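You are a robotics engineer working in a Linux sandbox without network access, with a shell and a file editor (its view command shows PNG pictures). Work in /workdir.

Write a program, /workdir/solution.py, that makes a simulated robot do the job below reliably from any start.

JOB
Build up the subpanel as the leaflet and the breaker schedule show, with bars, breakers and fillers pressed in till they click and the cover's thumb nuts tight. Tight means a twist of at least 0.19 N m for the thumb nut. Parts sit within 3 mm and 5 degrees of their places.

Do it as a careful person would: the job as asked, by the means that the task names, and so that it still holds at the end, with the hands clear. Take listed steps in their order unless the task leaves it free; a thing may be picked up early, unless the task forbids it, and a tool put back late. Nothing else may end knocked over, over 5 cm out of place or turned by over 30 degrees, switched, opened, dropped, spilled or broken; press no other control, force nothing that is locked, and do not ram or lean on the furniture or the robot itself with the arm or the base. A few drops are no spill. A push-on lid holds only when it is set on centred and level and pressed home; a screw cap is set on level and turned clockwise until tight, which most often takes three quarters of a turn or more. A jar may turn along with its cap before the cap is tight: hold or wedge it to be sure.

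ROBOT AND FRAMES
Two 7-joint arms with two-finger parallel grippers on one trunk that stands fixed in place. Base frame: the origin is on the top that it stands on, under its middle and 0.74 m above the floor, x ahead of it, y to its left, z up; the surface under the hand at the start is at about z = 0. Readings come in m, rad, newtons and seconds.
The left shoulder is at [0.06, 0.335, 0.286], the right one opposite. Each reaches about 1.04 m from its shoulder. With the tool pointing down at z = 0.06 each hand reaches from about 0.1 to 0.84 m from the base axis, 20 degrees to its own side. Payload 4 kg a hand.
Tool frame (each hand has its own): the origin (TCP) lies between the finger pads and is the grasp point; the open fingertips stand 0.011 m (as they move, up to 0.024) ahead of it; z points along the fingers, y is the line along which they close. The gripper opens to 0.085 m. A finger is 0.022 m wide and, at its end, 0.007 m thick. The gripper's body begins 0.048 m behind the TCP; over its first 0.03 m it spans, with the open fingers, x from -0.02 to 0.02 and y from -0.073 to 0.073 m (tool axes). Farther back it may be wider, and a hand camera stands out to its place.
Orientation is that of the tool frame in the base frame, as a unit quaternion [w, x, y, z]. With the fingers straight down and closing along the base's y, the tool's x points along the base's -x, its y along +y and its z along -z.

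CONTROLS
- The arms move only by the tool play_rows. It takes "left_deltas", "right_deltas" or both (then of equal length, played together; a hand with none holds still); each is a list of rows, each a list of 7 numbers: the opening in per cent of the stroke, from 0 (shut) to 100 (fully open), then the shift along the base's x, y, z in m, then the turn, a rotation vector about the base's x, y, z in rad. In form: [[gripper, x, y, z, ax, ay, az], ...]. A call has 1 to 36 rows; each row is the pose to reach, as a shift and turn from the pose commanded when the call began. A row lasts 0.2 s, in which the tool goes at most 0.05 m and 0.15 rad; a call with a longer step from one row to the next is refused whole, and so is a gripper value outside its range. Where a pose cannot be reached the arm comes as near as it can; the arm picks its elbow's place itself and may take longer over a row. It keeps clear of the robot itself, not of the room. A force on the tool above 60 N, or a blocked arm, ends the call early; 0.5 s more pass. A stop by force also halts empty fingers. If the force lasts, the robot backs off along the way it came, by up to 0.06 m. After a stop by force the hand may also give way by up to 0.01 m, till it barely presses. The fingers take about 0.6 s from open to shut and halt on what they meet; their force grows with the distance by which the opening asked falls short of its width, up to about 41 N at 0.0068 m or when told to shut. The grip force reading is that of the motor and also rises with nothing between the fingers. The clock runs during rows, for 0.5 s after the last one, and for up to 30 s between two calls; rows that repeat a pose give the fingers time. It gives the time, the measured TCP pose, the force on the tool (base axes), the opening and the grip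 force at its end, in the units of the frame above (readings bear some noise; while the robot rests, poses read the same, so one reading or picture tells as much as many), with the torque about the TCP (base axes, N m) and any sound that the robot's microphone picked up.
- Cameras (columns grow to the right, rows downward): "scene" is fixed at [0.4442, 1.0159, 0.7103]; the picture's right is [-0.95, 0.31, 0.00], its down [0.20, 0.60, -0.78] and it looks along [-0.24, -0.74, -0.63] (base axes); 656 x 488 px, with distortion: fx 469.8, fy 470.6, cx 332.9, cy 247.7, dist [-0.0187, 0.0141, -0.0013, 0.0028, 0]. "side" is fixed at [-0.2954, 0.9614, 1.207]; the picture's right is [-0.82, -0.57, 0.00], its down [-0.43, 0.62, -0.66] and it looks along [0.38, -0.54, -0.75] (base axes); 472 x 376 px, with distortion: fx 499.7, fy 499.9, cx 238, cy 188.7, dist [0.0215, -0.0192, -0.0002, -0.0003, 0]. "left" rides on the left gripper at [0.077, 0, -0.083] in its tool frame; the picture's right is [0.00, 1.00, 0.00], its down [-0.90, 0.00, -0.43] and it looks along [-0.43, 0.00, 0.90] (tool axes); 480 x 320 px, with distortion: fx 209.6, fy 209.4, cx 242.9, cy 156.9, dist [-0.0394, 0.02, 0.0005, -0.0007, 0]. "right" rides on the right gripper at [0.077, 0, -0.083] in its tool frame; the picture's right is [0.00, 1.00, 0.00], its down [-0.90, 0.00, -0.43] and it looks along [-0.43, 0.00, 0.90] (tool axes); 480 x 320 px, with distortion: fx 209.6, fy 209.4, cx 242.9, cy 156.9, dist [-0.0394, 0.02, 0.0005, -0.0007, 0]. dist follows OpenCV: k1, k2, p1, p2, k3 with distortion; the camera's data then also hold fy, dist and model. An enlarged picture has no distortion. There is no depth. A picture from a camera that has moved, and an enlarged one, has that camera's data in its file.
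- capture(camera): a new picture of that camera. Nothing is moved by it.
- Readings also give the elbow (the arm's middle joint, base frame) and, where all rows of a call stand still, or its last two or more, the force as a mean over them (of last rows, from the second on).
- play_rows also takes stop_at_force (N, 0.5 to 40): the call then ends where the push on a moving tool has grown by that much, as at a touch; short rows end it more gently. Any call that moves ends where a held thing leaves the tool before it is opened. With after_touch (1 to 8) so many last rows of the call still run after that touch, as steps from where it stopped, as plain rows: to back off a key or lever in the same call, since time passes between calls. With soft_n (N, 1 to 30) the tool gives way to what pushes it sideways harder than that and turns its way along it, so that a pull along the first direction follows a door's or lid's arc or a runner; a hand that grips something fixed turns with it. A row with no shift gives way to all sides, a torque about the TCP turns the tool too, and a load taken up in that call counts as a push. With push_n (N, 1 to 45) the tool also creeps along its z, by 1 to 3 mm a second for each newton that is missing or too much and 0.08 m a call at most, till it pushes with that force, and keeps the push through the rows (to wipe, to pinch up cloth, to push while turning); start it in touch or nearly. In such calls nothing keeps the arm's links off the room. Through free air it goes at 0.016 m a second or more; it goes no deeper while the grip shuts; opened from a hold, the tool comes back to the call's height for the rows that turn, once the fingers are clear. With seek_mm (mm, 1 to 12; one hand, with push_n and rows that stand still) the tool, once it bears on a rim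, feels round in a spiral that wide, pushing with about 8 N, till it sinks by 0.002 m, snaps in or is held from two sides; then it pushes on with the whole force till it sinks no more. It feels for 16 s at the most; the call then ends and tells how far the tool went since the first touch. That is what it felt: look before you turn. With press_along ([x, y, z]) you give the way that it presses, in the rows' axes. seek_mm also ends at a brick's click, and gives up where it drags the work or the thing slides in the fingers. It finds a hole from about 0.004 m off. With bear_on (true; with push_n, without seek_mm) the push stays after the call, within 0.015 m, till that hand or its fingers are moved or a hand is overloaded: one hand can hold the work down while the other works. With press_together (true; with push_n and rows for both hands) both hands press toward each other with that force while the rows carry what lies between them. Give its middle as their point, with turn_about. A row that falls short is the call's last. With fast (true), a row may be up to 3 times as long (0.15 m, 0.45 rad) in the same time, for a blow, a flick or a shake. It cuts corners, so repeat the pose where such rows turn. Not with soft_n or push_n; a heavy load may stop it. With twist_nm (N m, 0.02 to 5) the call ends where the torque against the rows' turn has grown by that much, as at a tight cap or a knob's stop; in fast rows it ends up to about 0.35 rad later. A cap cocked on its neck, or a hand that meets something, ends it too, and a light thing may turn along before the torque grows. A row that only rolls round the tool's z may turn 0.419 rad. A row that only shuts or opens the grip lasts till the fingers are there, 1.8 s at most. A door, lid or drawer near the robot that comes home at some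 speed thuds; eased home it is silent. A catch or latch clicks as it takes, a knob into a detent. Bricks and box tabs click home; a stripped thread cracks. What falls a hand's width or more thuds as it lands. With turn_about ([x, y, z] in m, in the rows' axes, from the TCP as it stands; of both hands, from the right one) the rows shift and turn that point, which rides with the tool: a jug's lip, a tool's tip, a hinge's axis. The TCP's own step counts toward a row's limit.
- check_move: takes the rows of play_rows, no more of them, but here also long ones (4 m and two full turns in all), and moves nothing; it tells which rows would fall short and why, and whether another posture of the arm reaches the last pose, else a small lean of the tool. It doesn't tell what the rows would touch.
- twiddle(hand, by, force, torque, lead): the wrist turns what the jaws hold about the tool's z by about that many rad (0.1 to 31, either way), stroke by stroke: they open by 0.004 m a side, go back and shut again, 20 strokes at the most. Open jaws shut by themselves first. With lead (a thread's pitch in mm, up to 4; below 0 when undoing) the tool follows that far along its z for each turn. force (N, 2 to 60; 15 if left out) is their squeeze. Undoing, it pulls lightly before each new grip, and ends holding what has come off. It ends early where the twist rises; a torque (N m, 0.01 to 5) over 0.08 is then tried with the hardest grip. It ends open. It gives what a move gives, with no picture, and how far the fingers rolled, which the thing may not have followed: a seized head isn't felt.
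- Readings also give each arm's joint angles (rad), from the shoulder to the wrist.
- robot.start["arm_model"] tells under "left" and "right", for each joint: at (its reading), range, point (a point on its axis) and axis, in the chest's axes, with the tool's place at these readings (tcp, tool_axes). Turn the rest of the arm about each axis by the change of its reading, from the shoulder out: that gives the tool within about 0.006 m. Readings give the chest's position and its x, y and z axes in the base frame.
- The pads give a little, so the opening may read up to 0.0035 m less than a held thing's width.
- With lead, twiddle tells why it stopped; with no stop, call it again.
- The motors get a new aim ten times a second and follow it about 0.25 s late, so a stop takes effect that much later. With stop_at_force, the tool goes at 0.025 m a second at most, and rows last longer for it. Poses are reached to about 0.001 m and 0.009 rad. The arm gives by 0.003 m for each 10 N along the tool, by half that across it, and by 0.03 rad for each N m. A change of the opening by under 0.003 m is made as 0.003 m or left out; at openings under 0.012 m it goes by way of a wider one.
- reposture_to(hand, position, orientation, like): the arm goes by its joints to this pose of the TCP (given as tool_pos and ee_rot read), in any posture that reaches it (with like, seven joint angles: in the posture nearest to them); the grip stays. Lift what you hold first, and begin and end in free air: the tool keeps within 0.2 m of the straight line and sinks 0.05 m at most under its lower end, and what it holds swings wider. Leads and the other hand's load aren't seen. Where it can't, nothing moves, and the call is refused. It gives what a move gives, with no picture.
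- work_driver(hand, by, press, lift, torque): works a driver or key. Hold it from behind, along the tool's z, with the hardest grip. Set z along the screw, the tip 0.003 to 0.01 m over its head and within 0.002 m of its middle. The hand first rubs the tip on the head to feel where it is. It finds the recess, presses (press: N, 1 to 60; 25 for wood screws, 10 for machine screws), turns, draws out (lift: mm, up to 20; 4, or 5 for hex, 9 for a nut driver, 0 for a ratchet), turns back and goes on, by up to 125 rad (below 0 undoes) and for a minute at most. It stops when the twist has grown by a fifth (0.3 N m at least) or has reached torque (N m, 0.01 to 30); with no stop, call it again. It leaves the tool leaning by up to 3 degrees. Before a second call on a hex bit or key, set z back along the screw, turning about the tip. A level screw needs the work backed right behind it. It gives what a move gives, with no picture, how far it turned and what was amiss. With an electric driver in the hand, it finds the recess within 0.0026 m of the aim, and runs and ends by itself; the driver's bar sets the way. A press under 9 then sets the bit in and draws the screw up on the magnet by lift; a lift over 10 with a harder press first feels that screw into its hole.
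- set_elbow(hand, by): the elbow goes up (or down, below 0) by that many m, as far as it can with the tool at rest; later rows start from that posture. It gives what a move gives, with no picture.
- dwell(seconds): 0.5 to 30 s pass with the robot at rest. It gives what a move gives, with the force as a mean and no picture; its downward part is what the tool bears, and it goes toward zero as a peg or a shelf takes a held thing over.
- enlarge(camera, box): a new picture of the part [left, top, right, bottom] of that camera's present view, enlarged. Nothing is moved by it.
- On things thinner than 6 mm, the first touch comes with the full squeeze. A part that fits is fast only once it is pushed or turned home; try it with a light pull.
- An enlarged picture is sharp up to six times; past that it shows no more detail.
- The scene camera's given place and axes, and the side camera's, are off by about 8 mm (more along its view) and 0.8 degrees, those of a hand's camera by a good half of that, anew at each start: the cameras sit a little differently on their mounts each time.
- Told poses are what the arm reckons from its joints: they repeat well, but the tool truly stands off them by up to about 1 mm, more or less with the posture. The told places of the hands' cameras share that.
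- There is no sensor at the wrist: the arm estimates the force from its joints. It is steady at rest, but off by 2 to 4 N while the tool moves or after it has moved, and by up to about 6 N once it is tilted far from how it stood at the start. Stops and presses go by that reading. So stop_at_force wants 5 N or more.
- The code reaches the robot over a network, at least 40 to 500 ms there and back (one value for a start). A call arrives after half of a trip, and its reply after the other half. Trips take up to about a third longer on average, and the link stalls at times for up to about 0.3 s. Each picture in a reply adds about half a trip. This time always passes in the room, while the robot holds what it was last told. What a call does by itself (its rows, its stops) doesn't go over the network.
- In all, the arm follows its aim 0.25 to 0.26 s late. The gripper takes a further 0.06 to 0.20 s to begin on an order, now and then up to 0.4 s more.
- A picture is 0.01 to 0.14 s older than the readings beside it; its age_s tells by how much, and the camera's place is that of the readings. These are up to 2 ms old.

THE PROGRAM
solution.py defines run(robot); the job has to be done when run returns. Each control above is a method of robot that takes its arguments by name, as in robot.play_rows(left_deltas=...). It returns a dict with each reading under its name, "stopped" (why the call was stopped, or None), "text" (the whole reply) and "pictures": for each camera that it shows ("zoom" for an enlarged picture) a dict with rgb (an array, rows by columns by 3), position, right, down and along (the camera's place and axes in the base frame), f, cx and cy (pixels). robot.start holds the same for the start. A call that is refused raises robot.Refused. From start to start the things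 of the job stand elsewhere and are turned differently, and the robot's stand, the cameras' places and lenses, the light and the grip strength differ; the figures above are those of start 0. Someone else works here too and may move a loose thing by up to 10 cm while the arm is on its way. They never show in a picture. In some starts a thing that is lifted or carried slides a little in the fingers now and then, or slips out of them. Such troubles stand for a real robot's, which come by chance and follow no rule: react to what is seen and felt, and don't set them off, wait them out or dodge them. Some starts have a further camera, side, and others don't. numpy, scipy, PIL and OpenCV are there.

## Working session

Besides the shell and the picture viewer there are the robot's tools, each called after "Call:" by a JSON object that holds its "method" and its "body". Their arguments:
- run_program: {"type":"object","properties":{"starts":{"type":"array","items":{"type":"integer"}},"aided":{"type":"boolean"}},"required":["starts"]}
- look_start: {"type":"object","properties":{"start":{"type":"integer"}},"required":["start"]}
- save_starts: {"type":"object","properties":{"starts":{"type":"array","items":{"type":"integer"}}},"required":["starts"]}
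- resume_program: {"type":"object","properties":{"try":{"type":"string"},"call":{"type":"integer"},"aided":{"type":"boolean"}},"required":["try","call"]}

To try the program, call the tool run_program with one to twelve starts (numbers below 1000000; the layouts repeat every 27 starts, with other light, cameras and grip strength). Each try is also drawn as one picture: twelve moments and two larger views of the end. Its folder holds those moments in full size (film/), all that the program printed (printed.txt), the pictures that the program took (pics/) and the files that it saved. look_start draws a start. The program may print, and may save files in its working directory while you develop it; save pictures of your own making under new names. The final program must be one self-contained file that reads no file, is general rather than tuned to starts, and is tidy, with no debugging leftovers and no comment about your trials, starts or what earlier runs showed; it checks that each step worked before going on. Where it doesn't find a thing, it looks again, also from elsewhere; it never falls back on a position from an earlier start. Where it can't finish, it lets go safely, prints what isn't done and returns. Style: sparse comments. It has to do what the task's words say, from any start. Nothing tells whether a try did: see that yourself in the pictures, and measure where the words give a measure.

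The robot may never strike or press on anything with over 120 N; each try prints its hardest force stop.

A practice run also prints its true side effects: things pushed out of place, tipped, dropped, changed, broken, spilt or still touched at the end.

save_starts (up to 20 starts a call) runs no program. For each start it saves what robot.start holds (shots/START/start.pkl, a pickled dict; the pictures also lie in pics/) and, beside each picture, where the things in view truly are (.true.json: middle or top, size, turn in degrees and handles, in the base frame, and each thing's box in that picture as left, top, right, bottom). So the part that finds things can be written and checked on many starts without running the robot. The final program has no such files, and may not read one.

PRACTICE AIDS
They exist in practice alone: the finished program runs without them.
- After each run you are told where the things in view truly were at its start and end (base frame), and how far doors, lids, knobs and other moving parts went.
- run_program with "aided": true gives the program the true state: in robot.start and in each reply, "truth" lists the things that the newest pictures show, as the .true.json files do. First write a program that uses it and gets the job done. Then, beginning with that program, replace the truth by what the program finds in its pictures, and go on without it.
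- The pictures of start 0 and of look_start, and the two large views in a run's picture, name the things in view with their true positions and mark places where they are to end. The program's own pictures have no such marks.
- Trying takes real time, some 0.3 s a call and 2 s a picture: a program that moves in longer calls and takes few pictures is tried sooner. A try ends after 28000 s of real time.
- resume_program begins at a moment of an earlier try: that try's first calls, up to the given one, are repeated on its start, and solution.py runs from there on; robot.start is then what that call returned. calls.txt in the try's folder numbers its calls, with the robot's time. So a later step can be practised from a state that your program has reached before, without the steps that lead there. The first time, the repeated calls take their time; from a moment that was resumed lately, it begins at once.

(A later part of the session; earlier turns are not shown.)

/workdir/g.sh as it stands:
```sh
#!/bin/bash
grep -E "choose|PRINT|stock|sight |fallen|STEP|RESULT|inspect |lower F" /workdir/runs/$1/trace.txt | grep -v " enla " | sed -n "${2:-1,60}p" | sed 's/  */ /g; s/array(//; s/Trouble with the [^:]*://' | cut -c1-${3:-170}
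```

Call:
{"method": "run_program", "body": {"starts": [109,110,112,113,116,117,120,123,125,128], "aided": true}}

```text
start 109: the program crashed; ended at 530 s after 181 calls; force stops 0; side effects: none; picture: runs/033_start109/film.png
truly, at the start (base frame, m): cable entry middle [0.214, 0.184, 0.017], turned -180.0 degrees; cable entry middle [0.172, 0.271, 0.017], turned 20.0 degrees; subpanel cover middle [0.406, 0.214, 0.016], turned 178.0 degrees; double breaker middle [0.144, -0.221, 0.025], turned 124.0 degrees; single breaker middle [0.094, -0.436, 0.012], turned 99.0 degrees; single breaker middle [0.292, -0.347, 0.012], turned 70.0 degrees; single breaker middle [0.254, -0.511, 0.012], turned 25.0 degrees; single breaker middle [0.514, -0.383, 0.012], turned -126.0 degrees; double breaker middle [0.452, -0.291, 0.036], turned -90.0 degrees; single breaker middle [0.566, -0.488, 0.012], turned 89.0 degrees; single breaker middle [0.496, -0.033, 0.012], turned 151.0 degrees; neutral bar middle [0.106, 0.067, 0.007], turned 54.0 degrees; ground bar middle [0.105, -0.06, 0.007], turned -149.0 degrees; filler plate middle [0.385, -0.41, 0.012], turned 3.0 degrees; thumb nut middle [0.489, -0.186, 0.008], turned -28.0 degrees; filler plate middle [0.412, -0.474, 0.012], turned -72.0 degrees
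truly, at the end (base frame, m): cable entry middle [0.214, 0.184, 0.017], turned -180.0 degrees; cable entry middle [0.172, 0.271, 0.017], turned 20.0 degrees; subpanel cover middle [0.406, 0.214, 0.016], turned 178.0 degrees; double breaker middle [0.144, -0.221, 0.025], turned 124.0 degrees; single breaker middle [0.094, -0.436, 0.012], turned 99.0 degrees; single breaker middle [0.292, -0.347, 0.012], turned 70.0 degrees; single breaker middle [0.254, -0.511, 0.012], turned 25.0 degrees; single breaker middle [0.514, -0.383, 0.012], turned -126.0 degrees; double breaker middle [0.452, -0.291, 0.036], turned -90.0 degrees; single breaker middle [0.566, -0.488, 0.012], turned 89.0 degrees; single breaker middle [0.496, -0.033, 0.012], turned 151.0 degrees; neutral bar middle [0.278, 0.022, 0.016], turned 111.0 degrees; ground bar middle [0.105, -0.06, 0.007], turned -149.0 degrees; filler plate middle [0.385, -0.41, 0.012], turned 3.0 degrees; thumb nut middle [0.489, -0.186, 0.008], turned -28.0 degrees; filler plate middle [0.412, -0.474, 0.012], turned -72.0 degrees
Trouble with the neutral bar: the neutral bar DROPPED 2
Trouble with the neutral bar: the neutral bar slipped out of the fingers
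dev time cap

start 110: the program crashed; ended at 485 s after 164 calls; force stops 0; side effects: none; picture: runs/033_start110/film.png
truly, at the start (base frame, m): cable entry middle [0.283, 0.05, 0.017], turned -165.0 degrees; cable entry middle [0.079, -0.161, 0.017], turned -77.0 degrees; subpanel cover middle [0.386, -0.112, 0.016], turned -180.0 degrees; double breaker middle [0.365, -0.858, 0.025], turned 150.0 degrees; single breaker middle [0.415, -0.632, 0.012], turned 68.0 degrees; single breaker middle [0.488, -0.309, 0.012], turned 41.0 degrees; single breaker middle [0.533, -0.809, 0.012], turned 139.0 degrees; single breaker middle [0.231, -0.753, 0.012], turned -96.0 degrees; double breaker middle [0.543, -0.668, 0.025], turned -109.0 degrees; single breaker middle [0.484, -0.495, 0.012], turned -1.0 degrees; single breaker middle [0.077, -0.536, 0.012], turned 66.0 degrees; neutral bar middle [0.178, 0.038, 0.007], turned 125.0 degrees; ground bar middle [0.155, -0.324, 0.007], turned 6.0 degrees; filler plate middle [0.306, -0.617, 0.012], turned -118.0 degrees; thumb nut middle [0.514, -0.588, 0.008], turned 132.0 degrees; filler plate middle [0.118, -0.83, 0.012], turned -145.0 degrees
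truly, at the end (base frame, m): cable entry middle [0.283, 0.05, 0.017], turned -165.0 degrees; cable entry middle [0.079, -0.161, 0.017], turned -77.0 degrees; subpanel cover middle [0.386, -0.112, 0.016], turned -180.0 degrees; double breaker middle [0.365, -0.858, 0.025], turned 150.0 degrees; single breaker middle [0.415, -0.632, 0.012], turned 68.0 degrees; single breaker middle [0.488, -0.309, 0.012], turned 41.0 degrees; single breaker middle [0.533, -0.809, 0.012], turned 139.0 degrees; single breaker middle [0.231, -0.753, 0.012], turned -96.0 degrees; double breaker middle [0.543, -0.668, 0.025], turned -109.0 degrees; single breaker middle [0.484, -0.495, 0.012], turned -1.0 degrees; single breaker middle [0.077, -0.536, 0.012], turned 66.0 degrees; neutral bar middle [0.325, -0.264, 0.012], turned 90.0 degrees; ground bar middle [0.155, -0.324, 0.007], turned 6.0 degrees; filler plate middle [0.306, -0.617, 0.012], turned -118.0 degrees; thumb nut middle [0.514, -0.588, 0.008], turned 132.0 degrees; filler plate middle [0.118, -0.83, 0.012], turned -145.0 degrees
Trouble with the neutral bar: the neutral bar DROPPED 2
dev time cap

start 112: the simulator could not run this start; take another

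start 113: the program did not end by itself; ended at 256 s after 126 calls; force stops 0; side effects: none; picture: runs/033_start113/film.png
truly, at the start (base frame, m): cable entry middle [0.165, -0.282, 0.017], turned -172.0 degrees; cable entry middle [0.152, -0.235, 0.017], turned 152.0 degrees; subpanel cover middle [0.372, -0.126, 0.016], turned -180.0 degrees; double breaker middle [0.113, -0.829, 0.025], turned 27.0 degrees; single breaker middle [0.137, -0.631, 0.012], turned -81.0 degrees; single breaker middle [0.16, -0.504, 0.012], turned -166.0 degrees; single breaker middle [0.378, -0.732, 0.012], turned 87.0 degrees; single breaker middle [0.27, -0.62, 0.012], turned 64.0 degrees; double breaker middle [0.029, -0.549, 0.025], turned -26.0 degrees; single breaker middle [0.427, -0.639, 0.012], turned 76.0 degrees; single breaker middle [0.495, -0.583, 0.012], turned 126.0 degrees; neutral bar middle [0.073, -0.085, 0.007], turned 177.0 degrees; ground bar middle [0.454, -0.823, 0.007], turned 121.0 degrees; filler plate middle [0.478, -0.416, 0.012], turned 85.0 degrees; thumb nut middle [0.181, -0.418, 0.008], turned -21.0 degrees; filler plate middle [0.362, -0.818, 0.012], turned -148.0 degrees
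truly, at the end (base frame, m): cable entry middle [0.165, -0.282, 0.017], turned -172.0 degrees; cable entry middle [0.152, -0.235, 0.017], turned 152.0 degrees; subpanel cover middle [0.372, -0.126, 0.016], turned -180.0 degrees; double breaker middle [0.113, -0.829, 0.025], turned 27.0 degrees; single breaker middle [0.137, -0.631, 0.012], turned -81.0 degrees; single breaker middle [0.16, -0.504, 0.012], turned -166.0 degrees; single breaker middle [0.378, -0.732, 0.012], turned 87.0 degrees; single breaker middle [0.27, -0.62, 0.012], turned 64.0 degrees; double breaker middle [0.029, -0.549, 0.025], turned -26.0 degrees; single breaker middle [0.427, -0.639, 0.012], turned 76.0 degrees; single breaker middle [0.495, -0.583, 0.012], turned 126.0 degrees; neutral bar middle [0.073, -0.085, 0.007], turned 177.0 degrees; ground bar middle [0.454, -0.823, 0.007], turned 121.0 degrees; filler plate middle [0.478, -0.416, 0.012], turned 85.0 degrees; thumb nut middle [0.181, -0.418, 0.008], turned -21.0 degrees; filler plate middle [0.362, -0.818, 0.012], turned -148.0 degrees

start 116: the program crashed; ended at 594 s after 174 calls; force stops 0; side effects: none; picture: runs/033_start116/film.png
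truly, at the start (base frame, m): cable entry middle [0.18, -0.208, 0.017], turned 63.0 degrees; cable entry middle [0.243, -0.016, 0.017], turned 115.0 degrees; subpanel cover middle [0.399, 0.056, 0.016], turned 94.0 degrees; double breaker middle [0.276, -0.722, 0.025], turned 168.0 degrees; single breaker middle [0.501, -0.294, 0.012], turned -163.0 degrees; single breaker middle [0.308, -0.461, 0.012], turned 118.0 degrees; single breaker middle [0.132, -0.583, 0.012], turned 76.0 degrees; single breaker middle [0.299, -0.591, 0.012], turned 23.0 degrees; double breaker middle [0.096, -0.467, 0.025], turned -164.0 degrees; single breaker middle [0.494, -0.635, 0.012], turned 176.0 degrees; single breaker middle [0.454, -0.498, 0.012], turned 59.0 degrees; neutral bar middle [0.075, -0.091, 0.007], turned 91.0 degrees; ground bar middle [0.217, -0.568, 0.007], turned 2.0 degrees; filler plate middle [0.421, -0.75, 0.012], turned 28.0 degrees; thumb nut middle [0.122, -0.278, 0.008], turned -100.0 degrees; filler plate middle [0.408, -0.657, 0.012], turned 168.0 degrees
truly, at the end (base frame, m): cable entry middle [0.18, -0.208, 0.017], turned 63.0 degrees; cable entry middle [0.243, -0.016, 0.017], turned 115.0 degrees; subpanel cover middle [0.399, 0.056, 0.016], turned 94.0 degrees; double breaker middle [0.276, -0.722, 0.025], turned 168.0 degrees; single breaker middle [0.501, -0.294, 0.012], turned -163.0 degrees; single breaker middle [0.308, -0.461, 0.012], turned 118.0 degrees; single breaker middle [0.132, -0.583, 0.012], turned 76.0 degrees; single breaker middle [0.299, -0.591, 0.012], turned 23.0 degrees; double breaker middle [0.096, -0.467, 0.025], turned -164.0 degrees; single breaker middle [0.494, -0.635, 0.012], turned 176.0 degrees; single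 breaker middle [0.454, -0.498, 0.012], turned 59.0 degrees; neutral bar middle [0.33, -0.182, 0.018], turned 90.0 degrees; ground bar middle [0.217, -0.568, 0.007], turned 2.0 degrees; filler plate middle [0.421, -0.75, 0.012], turned 28.0 degrees; thumb nut middle [0.122, -0.278, 0.008], turned -100.0 degrees; filler plate middle [0.408, -0.657, 0.012], turned 168.0 degrees
Trouble with the neutral bar: the neutral bar DROPPED 2
dev time cap

start 117: the program crashed; ended at 498 s after 183 calls; force stops 0; side effects: none; picture: runs/033_start117/film.png
truly, at the start (base frame, m): cable entry middle [0.248, 0.056, 0.017], turned 13.0 degrees; subpanel cover middle [0.422, 0.012, 0.016], turned -95.0 degrees; double breaker middle [0.563, -0.71, 0.025], turned 134.0 degrees; single breaker middle [0.12, -0.22, 0.012], turned 102.0 degrees; single breaker middle [0.108, -0.543, 0.012], turned -4.0 degrees; single breaker middle [0.306, -0.559, 0.012], turned -7.0 degrees; single breaker middle [0.386, -0.452, 0.012], turned 93.0 degrees; double breaker middle [0.502, -0.331, 0.025], turned 132.0 degrees; single breaker middle [0.434, -0.588, 0.012], turned -25.0 degrees; single breaker middle [0.16, -0.415, 0.012], turned -148.0 degrees; neutral bar middle [0.197, -0.066, 0.007], turned -44.0 degrees; ground bar middle [0.228, -0.576, 0.007], turned -176.0 degrees; filler plate middle [0.114, -0.703, 0.012], turned -69.0 degrees; thumb nut middle [0.264, -0.462, 0.008], turned -153.0 degrees; filler plate middle [0.257, -0.724, 0.012], turned 125.0 degrees; thumb nut middle [0.501, -0.47, 0.008], turned 15.0 degrees
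truly, at the end (base frame, m): cable entry middle [0.248, 0.056, 0.017], turned 13.0 degrees; subpanel cover middle [0.422, 0.012, 0.016], turned -95.0 degrees; double breaker middle [0.563, -0.71, 0.025], turned 134.0 degrees; single breaker middle [0.12, -0.22, 0.012], turned 102.0 degrees; single breaker middle [0.108, -0.543, 0.012], turned -4.0 degrees; single breaker middle [0.306, -0.559, 0.012], turned -7.0 degrees; single breaker middle [0.386, -0.452, 0.012], turned 93.0 degrees; double breaker middle [0.502, -0.331, 0.025], turned 132.0 degrees; single breaker middle [0.434, -0.588, 0.012], turned -25.0 degrees; single breaker middle [0.16, -0.415, 0.012], turned -148.0 degrees; neutral bar middle [0.295, 0.001, 0.009], turned -123.0 degrees; ground bar middle [0.228, -0.576, 0.007], turned -176.0 degrees; filler plate middle [0.114, -0.703, 0.012], turned -69.0 degrees; thumb nut middle [0.264, -0.462, 0.008], turned -153.0 degrees; filler plate middle [0.257, -0.724, 0.012], turned 125.0 degrees; thumb nut middle [0.501, -0.47, 0.008], turned 15.0 degrees
Trouble with the neutral bar: the neutral bar slipped out of the fingers
dev time cap

start 120: the program crashed; ended at 552 s after 183 calls; force stops 0; side effects: none; picture: runs/033_start120/film.png
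truly, at the start (base frame, m): cable entry middle [0.228, -0.054, 0.017], turned 34.0 degrees; cable entry middle [0.165, -0.149, 0.017], turned 115.0 degrees; subpanel cover middle [0.42, -0.048, 0.016], turned 87.0 degrees; double breaker middle [0.157, -0.638, 0.025], turned -67.0 degrees; single breaker middle [0.484, -0.492, 0.012], turned 79.0 degrees; single breaker middle [0.502, -0.257, 0.012], turned -35.0 degrees; single breaker middle [0.329, -0.751, 0.012], turned -34.0 degrees; single breaker middle [0.076, -0.831, 0.012], turned -28.0 degrees; double breaker middle [0.487, -0.612, 0.025], turned -43.0 degrees; single breaker middle [0.469, -0.855, 0.012], turned 165.0 degrees; single breaker middle [0.479, -0.367, 0.012], turned 124.0 degrees; neutral bar middle [0.143, -0.261, 0.007], turned 165.0 degrees; ground bar middle [0.301, -0.595, 0.007], turned 21.0 degrees; filler plate middle [0.129, -0.464, 0.012], turned -145.0 degrees; thumb nut middle [0.349, -0.859, 0.008], turned -155.0 degrees; filler plate middle [0.233, -0.812, 0.012], turned 159.0 degrees
truly, at the end (base frame, m): cable entry middle [0.228, -0.054, 0.017], turned 34.0 degrees; cable entry middle [0.165, -0.149, 0.017], turned 115.0 degrees; subpanel cover middle [0.42, -0.048, 0.016], turned 87.0 degrees; double breaker middle [0.157, -0.638, 0.025], turned -67.0 degrees; single breaker middle [0.484, -0.492, 0.012], turned 79.0 degrees; single breaker middle [0.502, -0.257, 0.012], turned -35.0 degrees; single breaker middle [0.329, -0.751, 0.012], turned -34.0 degrees; single breaker middle [0.076, -0.831, 0.012], turned -28.0 degrees; double breaker middle [0.487, -0.612, 0.025], turned -43.0 degrees; single breaker middle [0.469, -0.855, 0.012], turned 165.0 degrees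; single breaker middle [0.479, -0.367, 0.012], turned 124.0 degrees; neutral bar middle [0.323, -0.277, 0.016], turned -90.0 degrees; ground bar middle [0.301, -0.595, 0.007], turned 21.0 degrees; filler plate middle [0.129, -0.464, 0.012], turned -145.0 degrees; thumb nut middle [0.349, -0.859, 0.008], turned -155.0 degrees; filler plate middle [0.233, -0.812, 0.012], turned 159.0 degrees
Trouble with the neutral bar: the neutral bar DROPPED 2
Trouble with the neutral bar: there is no way to take the neutral bar
dev time cap

start 123: the program crashed; ended at 549 s after 198 calls; force stops 0; side effects: none; picture: runs/033_start123/film.png
truly, at the start (base frame, m): cable entry middle [0.232, 0.058, 0.017], turned -142.0 degrees; cable entry middle [0.077, 0.047, 0.017], turned -3.0 degrees; subpanel cover middle [0.43, 0.02, 0.016], turned 93.0 degrees; double breaker middle [0.489, -0.363, 0.025], turned 94.0 degrees; single breaker middle [0.123, -0.431, 0.012], turned -9.0 degrees; single breaker middle [0.527, -0.637, 0.012], turned 22.0 degrees; single breaker middle [0.299, -0.599, 0.012], turned 64.0 degrees; single breaker middle [0.098, -0.573, 0.012], turned -32.0 degrees; double breaker middle [0.406, -0.576, 0.025], turned -175.0 degrees; single breaker middle [0.467, -0.478, 0.012], turned 49.0 degrees; single breaker middle [0.303, -0.475, 0.012], turned -21.0 degrees; neutral bar middle [0.131, -0.043, 0.007], turned -61.0 degrees; ground bar middle [0.147, -0.179, 0.007], turned 156.0 degrees; filler plate middle [0.125, -0.75, 0.012], turned 66.0 degrees; thumb nut middle [0.13, -0.274, 0.008], turned 56.0 degrees; filler plate middle [0.394, -0.669, 0.012], turned 144.0 degrees
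truly, at the end (base frame, m): cable entry middle [0.232, 0.058, 0.017], turned -142.0 degrees; cable entry middle [0.077, 0.047, 0.017], turned -3.0 degrees; subpanel cover middle [0.43, 0.02, 0.016], turned 93.0 degrees; double breaker middle [0.489, -0.363, 0.025], turned 94.0 degrees; single breaker middle [0.123, -0.431, 0.012], turned -9.0 degrees; single breaker middle [0.527, -0.637, 0.012], turned 22.0 degrees; single breaker middle [0.299, -0.599, 0.012], turned 64.0 degrees; single breaker middle [0.098, -0.573, 0.012], turned -32.0 degrees; double breaker middle [0.406, -0.576, 0.025], turned -175.0 degrees; single breaker middle [0.467, -0.478, 0.012], turned 49.0 degrees; single breaker middle [0.303, -0.475, 0.012], turned -21.0 degrees; neutral bar middle [0.326, -0.179, 0.016], turned 0.0 degrees; ground bar middle [0.147, -0.179, 0.007], turned 156.0 degrees; filler plate middle [0.125, -0.75, 0.012], turned 66.0 degrees; thumb nut middle [0.13, -0.274, 0.008], turned 56.0 degrees; filler plate middle [0.394, -0.669, 0.012], turned 144.0 degrees
Trouble with the neutral bar: the neutral bar DROPPED 2
Trouble with the neutral bar: the neutral bar DROPPED 1
dev time cap

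start 125: the program crashed; ended at 468 s after 167 calls; force stops 0; side effects: none; picture: runs/033_start125/film.png
truly, at the start (base frame, m): cable entry middle [0.32, 0.462, 0.017], turned 149.0 degrees; cable entry middle [0.146, 0.398, 0.017], turned 103.0 degrees; subpanel cover middle [0.384, 0.294, 0.016], turned -180.0 degrees; double breaker middle [0.19, -0.04, 0.036], turned 0.0 degrees; single breaker middle [0.408, -0.16, 0.012], turned -83.0 degrees; single breaker middle [0.276, -0.202, 0.012], turned 86.0 degrees; single breaker middle [0.292, -0.37, 0.012], turned -148.0 degrees; single breaker middle [0.411, -0.283, 0.012], turned -162.0 degrees; double breaker middle [0.523, -0.327, 0.025], turned 125.0 degrees; single breaker middle [0.535, -0.446, 0.012], turned -12.0 degrees; single breaker middle [0.473, -0.061, 0.012], turned 72.0 degrees; neutral bar middle [0.175, 0.297, 0.007], turned 144.0 degrees; ground bar middle [0.16, -0.197, 0.007], turned -112.0 degrees; filler plate middle [0.177, -0.391, 0.012], turned 0.0 degrees; thumb nut middle [0.057, -0.162, 0.008], turned -32.0 degrees; filler plate middle [0.224, -0.47, 0.012], turned -51.0 degrees
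truly, at the end (base frame, m): cable entry middle [0.32, 0.462, 0.017], turned 149.0 degrees; cable entry middle [0.146, 0.398, 0.017], turned 103.0 degrees; subpanel cover middle [0.384, 0.294, 0.016], turned -180.0 degrees; double breaker middle [0.19, -0.04, 0.036], turned 0.0 degrees; single breaker middle [0.408, -0.16, 0.012], turned -83.0 degrees; single breaker middle [0.276, -0.202, 0.012], turned 86.0 degrees; single breaker middle [0.292, -0.37, 0.012], turned -148.0 degrees; single breaker middle [0.411, -0.283, 0.012], turned -162.0 degrees; double breaker middle [0.523, -0.327, 0.025], turned 125.0 degrees; single breaker middle [0.535, -0.446, 0.012], turned -12.0 degrees; single breaker middle [0.473, -0.061, 0.012], turned 72.0 degrees; neutral bar middle [0.32, 0.115, 0.015], turned -90.0 degrees; ground bar middle [0.16, -0.197, 0.007], turned -112.0 degrees; filler plate middle [0.177, -0.391, 0.012], turned 0.0 degrees; thumb nut middle [0.057, -0.162, 0.008], turned -32.0 degrees; filler plate middle [0.224, -0.47, 0.012], turned -51.0 degrees
Trouble with the neutral bar: the neutral bar DROPPED 2
Trouble with the neutral bar: there is no way to take the neutral bar
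dev time cap

start 128: the program crashed; ended at 498 s after 179 calls; force stops 0; side effects: none; picture: runs/033_start128/film.png
truly, at the start (base frame, m): cable entry middle [0.145, -0.234, 0.017], turned -166.0 degrees; cable entry middle [0.203, 0.038, 0.017], turned 54.0 degrees; subpanel cover middle [0.395, -0.005, 0.016], turned -177.0 degrees; double breaker middle [0.278, -0.487, 0.025], turned 178.0 degrees; single breaker middle [0.085, -0.705, 0.012], turned -140.0 degrees; single breaker middle [0.065, -0.493, 0.012], turned -165.0 degrees; single breaker middle [0.491, -0.354, 0.012], turned -168.0 degrees; single breaker middle [0.309, -0.666, 0.012], turned -153.0 degrees; double breaker middle [0.42, -0.591, 0.025], turned 162.0 degrees; single breaker middle [0.435, -0.683, 0.036], turned -78.0 degrees; single breaker middle [0.481, -0.465, 0.012], turned 132.0 degrees; neutral bar middle [0.179, -0.08, 0.007], turned 58.0 degrees; ground bar middle [0.253, -0.582, 0.007], turned -94.0 degrees; filler plate middle [0.527, -0.692, 0.012], turned 137.0 degrees; thumb nut middle [0.202, -0.725, 0.008], turned -154.0 degrees; filler plate middle [0.565, -0.579, 0.012], turned -92.0 degrees
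truly, at the end (base frame, m): cable entry middle [0.145, -0.234, 0.017], turned -166.0 degrees; cable entry middle [0.203, 0.038, 0.017], turned 54.0 degrees; subpanel cover middle [0.395, -0.005, 0.016], turned -177.0 degrees; double breaker middle [0.278, -0.487, 0.025], turned 178.0 degrees; single breaker middle [0.085, -0.705, 0.012], turned -140.0 degrees; single breaker middle [0.065, -0.493, 0.012], turned -165.0 degrees; single breaker middle [0.491, -0.354, 0.012], turned -168.0 degrees; single breaker middle [0.309, -0.666, 0.012], turned -153.0 degrees; double breaker middle [0.42, -0.591, 0.025], turned 162.0 degrees; single breaker middle [0.435, -0.683, 0.036], turned -78.0 degrees; single breaker middle [0.481, -0.465, 0.012], turned 132.0 degrees; neutral bar middle [0.314, -0.168, 0.014], turned -90.0 degrees; ground bar middle [0.253, -0.582, 0.007], turned -94.0 degrees; filler plate middle [0.527, -0.692, 0.012], turned 137.0 degrees; thumb nut middle [0.202, -0.725, 0.008], turned -154.0 degrees; filler plate middle [0.565, -0.579, 0.012], turned -92.0 degrees
Trouble with the neutral bar: the neutral bar DROPPED 2
Trouble with the neutral bar: there is no way to take the neutral bar
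dev time cap
```

```bash
cd /workdir; for r in runs/033*; do echo "== $r $(tail -2 $r/trace.txt | tr '\n' ' ')"; ./g.sh ${r:5} 1,90 170 | grep -A20 -m1 PRINT | grep -v "stock missing {'"; done; tail -5 runs/033_start113/trace.txt; cat runs/033_start113/printed.txt | tail -3; tail -3 runs/033_start113/calls.txt
```

```text
== runs/033_start109     cpu 158     real 1151 268 
 PRINT  the neutral bar DROPPED 2
 fallen neutral bar 22s [-88.16 -6.94 25.36] up [-0.95 -0.23 0.23] support 0.67 true-est [ 0.8 -0.2 -0.4] z0.024 tilt 74 yaw -90.0
 choose ('neutral bar', [0.31, 0.01, 0.02]), 'set down', 'left')
 sight neutral bar [ 0.1 0.2 0. -0.2 -0. -0.1] score 0.67 true-est [ 0.7 -0.3 -0.5] z0.024 tilt 74 yaw -90.0
 PRINT  the neutral bar slipped out of the fingers
== runs/033_start110     cpu 168     real 1167 247 
 PRINT  the neutral bar DROPPED 2
 fallen neutral bar 17s [-116.24 4.63 12.55] up [ 0.89 0. -0.45] support 0.79 true-est [-0.3 0.7 0.3] z0.012 tilt 118 yaw 90.0
== runs/033_start112 119 259s play l travel<view_from<get_bearings p[ 342.1 -400.6  220.3] F[ 1. -1.  1.] w85.3  120 0s enla l view_from<get_bearings  
== runs/033_start113 125 256s play l travel<view_from<get_bearings p[ 238.5 -265.9  204.6] F[-0. -1.  0.] w85.2  126 0s enla l view_from<get_bearings  
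== runs/033_start116     cpu 153     real 1164 282 
 PRINT  the neutral bar DROPPED 2
 fallen neutral bar 17s [-99.98 10.07 19.15] up [ 0. -0.06 1. ] support 0.67 true-est [ 0.3 -1.2 -0.6] z0.018 tilt 4 yaw 90.0
== runs/033_start117     cpu 166     real 1161 257 
 PRINT  the neutral bar slipped out of the fingers
 fallen neutral bar 17s not found
== runs/033_start120     cpu 145     real 1151 271 
 PRINT  the neutral bar DROPPED 2
 fallen neutral bar 22s [-102.88 3.19 15.94] up [ 0.99 -0.03 -0.15] support 0.74 true-est [1. 0.3 1. ] z0.016 tilt 100 yaw -90.0
 choose there is no way to take the neutral bar
 PRINT  there is no way to take the neutral bar
== runs/033_start123     cpu 143     real 1150 278 
 PRINT  the neutral bar DROPPED 2
 fallen neutral bar 22s [-99.49 4.18 19.55] up [ 0.02 -0.06 1. ] support 0.69 true-est [-0.3 -0.6 -0.5] z0.018 tilt 4 yaw -90.0
 choose ('neutral bar', [ 0.32, -0.18, 0.02]), 'seat', 'left')
 sight neutral bar [-0.2 -0.1 0.4 -0.6 0.4 0.1] score 0.88 true-est [-0.2 -0.7 -0.9] z0.018 tilt 4 yaw -90.0
 PRINT  the neutral bar DROPPED 1
== runs/033_start125     cpu 170     real 1168 234 
 PRINT  the neutral bar DROPPED 2
 fallen neutral bar 20s [-94.91 -0.03 14.42] up [-0.81 -0. 0.58] support 0.78 true-est [-0.3 0.2 0. ] z0.015 tilt 53 yaw -90.0
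 choose there is no way to take the neutral bar
 PRINT  there is no way to take the neutral bar
== runs/033_start128     cpu 153     real 1151 252 
 PRINT  the neutral bar DROPPED 2
 fallen neutral bar 21s [-105.11 -5.57 10.99] up [ 0.18 -0.01 0.98] support 0.57 true-est [0.4 6.4 3.5] z0.014 tilt 56 yaw -90.0
 choose there is no way to take the neutral bar
 PRINT  there is no way to take the neutral bar
122 0s enla l view_from<get_bearings 
123 252s play l travel<view_from<get_bearings p[ 279.7 -275.3  226.2] F[ 0. -0. -1.] w85.2 
124 0s enla l view_from<get_bearings 
125 256s play l travel<view_from<get_bearings p[ 238.5 -265.9  204.6] F[-0. -1.  0.] w85.2 
126 0s enla l view_from<get_bearings 
124 252.0 s enlarge
125 255.9 s play_rows
126 256.0 s enlarge
```

```bash
cd /workdir && dmesg 2>/dev/null | grep -i -E "oom|killed" | tail -4; free -m | head -3; cat src/t21.py | head -40; cat src/t24.py
```

```text
               total        used        free      shared  buff/cache   available
Mem:            3984         272        3813          13          46        3712
Swap:              0           0           0
exec(open('/workdir/src/surv.py').read())
cv2.setNumThreads(1)
need=Counter(n for n,_ in STEPS)
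for d in sys.argv[1:]:
    V,box,tr=survey_of(d)
    t0=time.time(); P=find_parts(V,USUAL_RESTS,True,[(BOX,box)],need,lambda p:True); t0=time.time()-t0
    def err(p):
        e=[np.linalg.norm(p.centre-t['centre']) for t in tr if KIND[t['name']]==p.kind]; return min(e,default=0)
    print(d[5:],'%.0fs'%t0,'miss',dict(need-Counter(p.name for p in P)),[(p.name,*(p.centre*1000).round()[:2].tolist(),round(float(p.score),2),'ok' if err(p)<0.008 else 'BAD') for p in P if p.score<SURE or (err(p)>0.008 and p.kind!='nut')],flush=True)
import sys; args=sys.argv[1:]; sys.argv=sys.argv[:1]
exec(open('/workdir/src/fb.py').read().split("if __name__")[0])
_b=box_in
for d in args:
    L=[l for l in open(d+'/trace.txt') if ' enla ' in l or 'STATE' in l]; L=L[:next((i for i,l in enumerate(L) if 'STATE' in l or 'remember' in l),len(L))]
    V=[lv(d,int(l.split()[0])) for l in L]; arms={}
    for h in ('left','right'):
        a=arms[h]=FakeArm(h); a.wood=wood_tone([v for v,l in zip(V,L) if v.arm.name==h and 'look' in l])
    for v in V: v.arm=arms[v.arm.name]
    S=[v for v,l in zip(V,L) if 'look' in l][:36]; O=[v for v,l in zip(V,L) if 'look' not in l]; sup=[]
    def box_in(*a): f=_b(*a); sup.append(round(f.support,2)); return f
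    t0=time.time(); box=find_box(S); t0=time.time()-t0; box_in=_b
    out=''
    if box is not None and O:
        for a in arms.values(): a.box=calibrate(a,[v for v in O if v.arm is a],box)
        E=np.array([[fit(BOX,v.arm.box@T,[v],BOX_SEEN,0.002)[1:3] for v in O] for T in (np.eye(4),pose(turn(np.pi*Z)))])
        out=f'ev {E[...,1].sum(1).round()} wins {(E[0,:,1]>E[1,:,1]).sum()}/{len(O)} minsup {E[0,:,0].min():.2f} err {[(a.camera_error[:3,3]*1000).round().tolist() for a in arms.values()]}'
    print(d[5:],'%.0fs'%t0,sup,box is not None and ((box[:2,3]*1000).round(),round(yaw_of(box),1)),out,flush=True)
```

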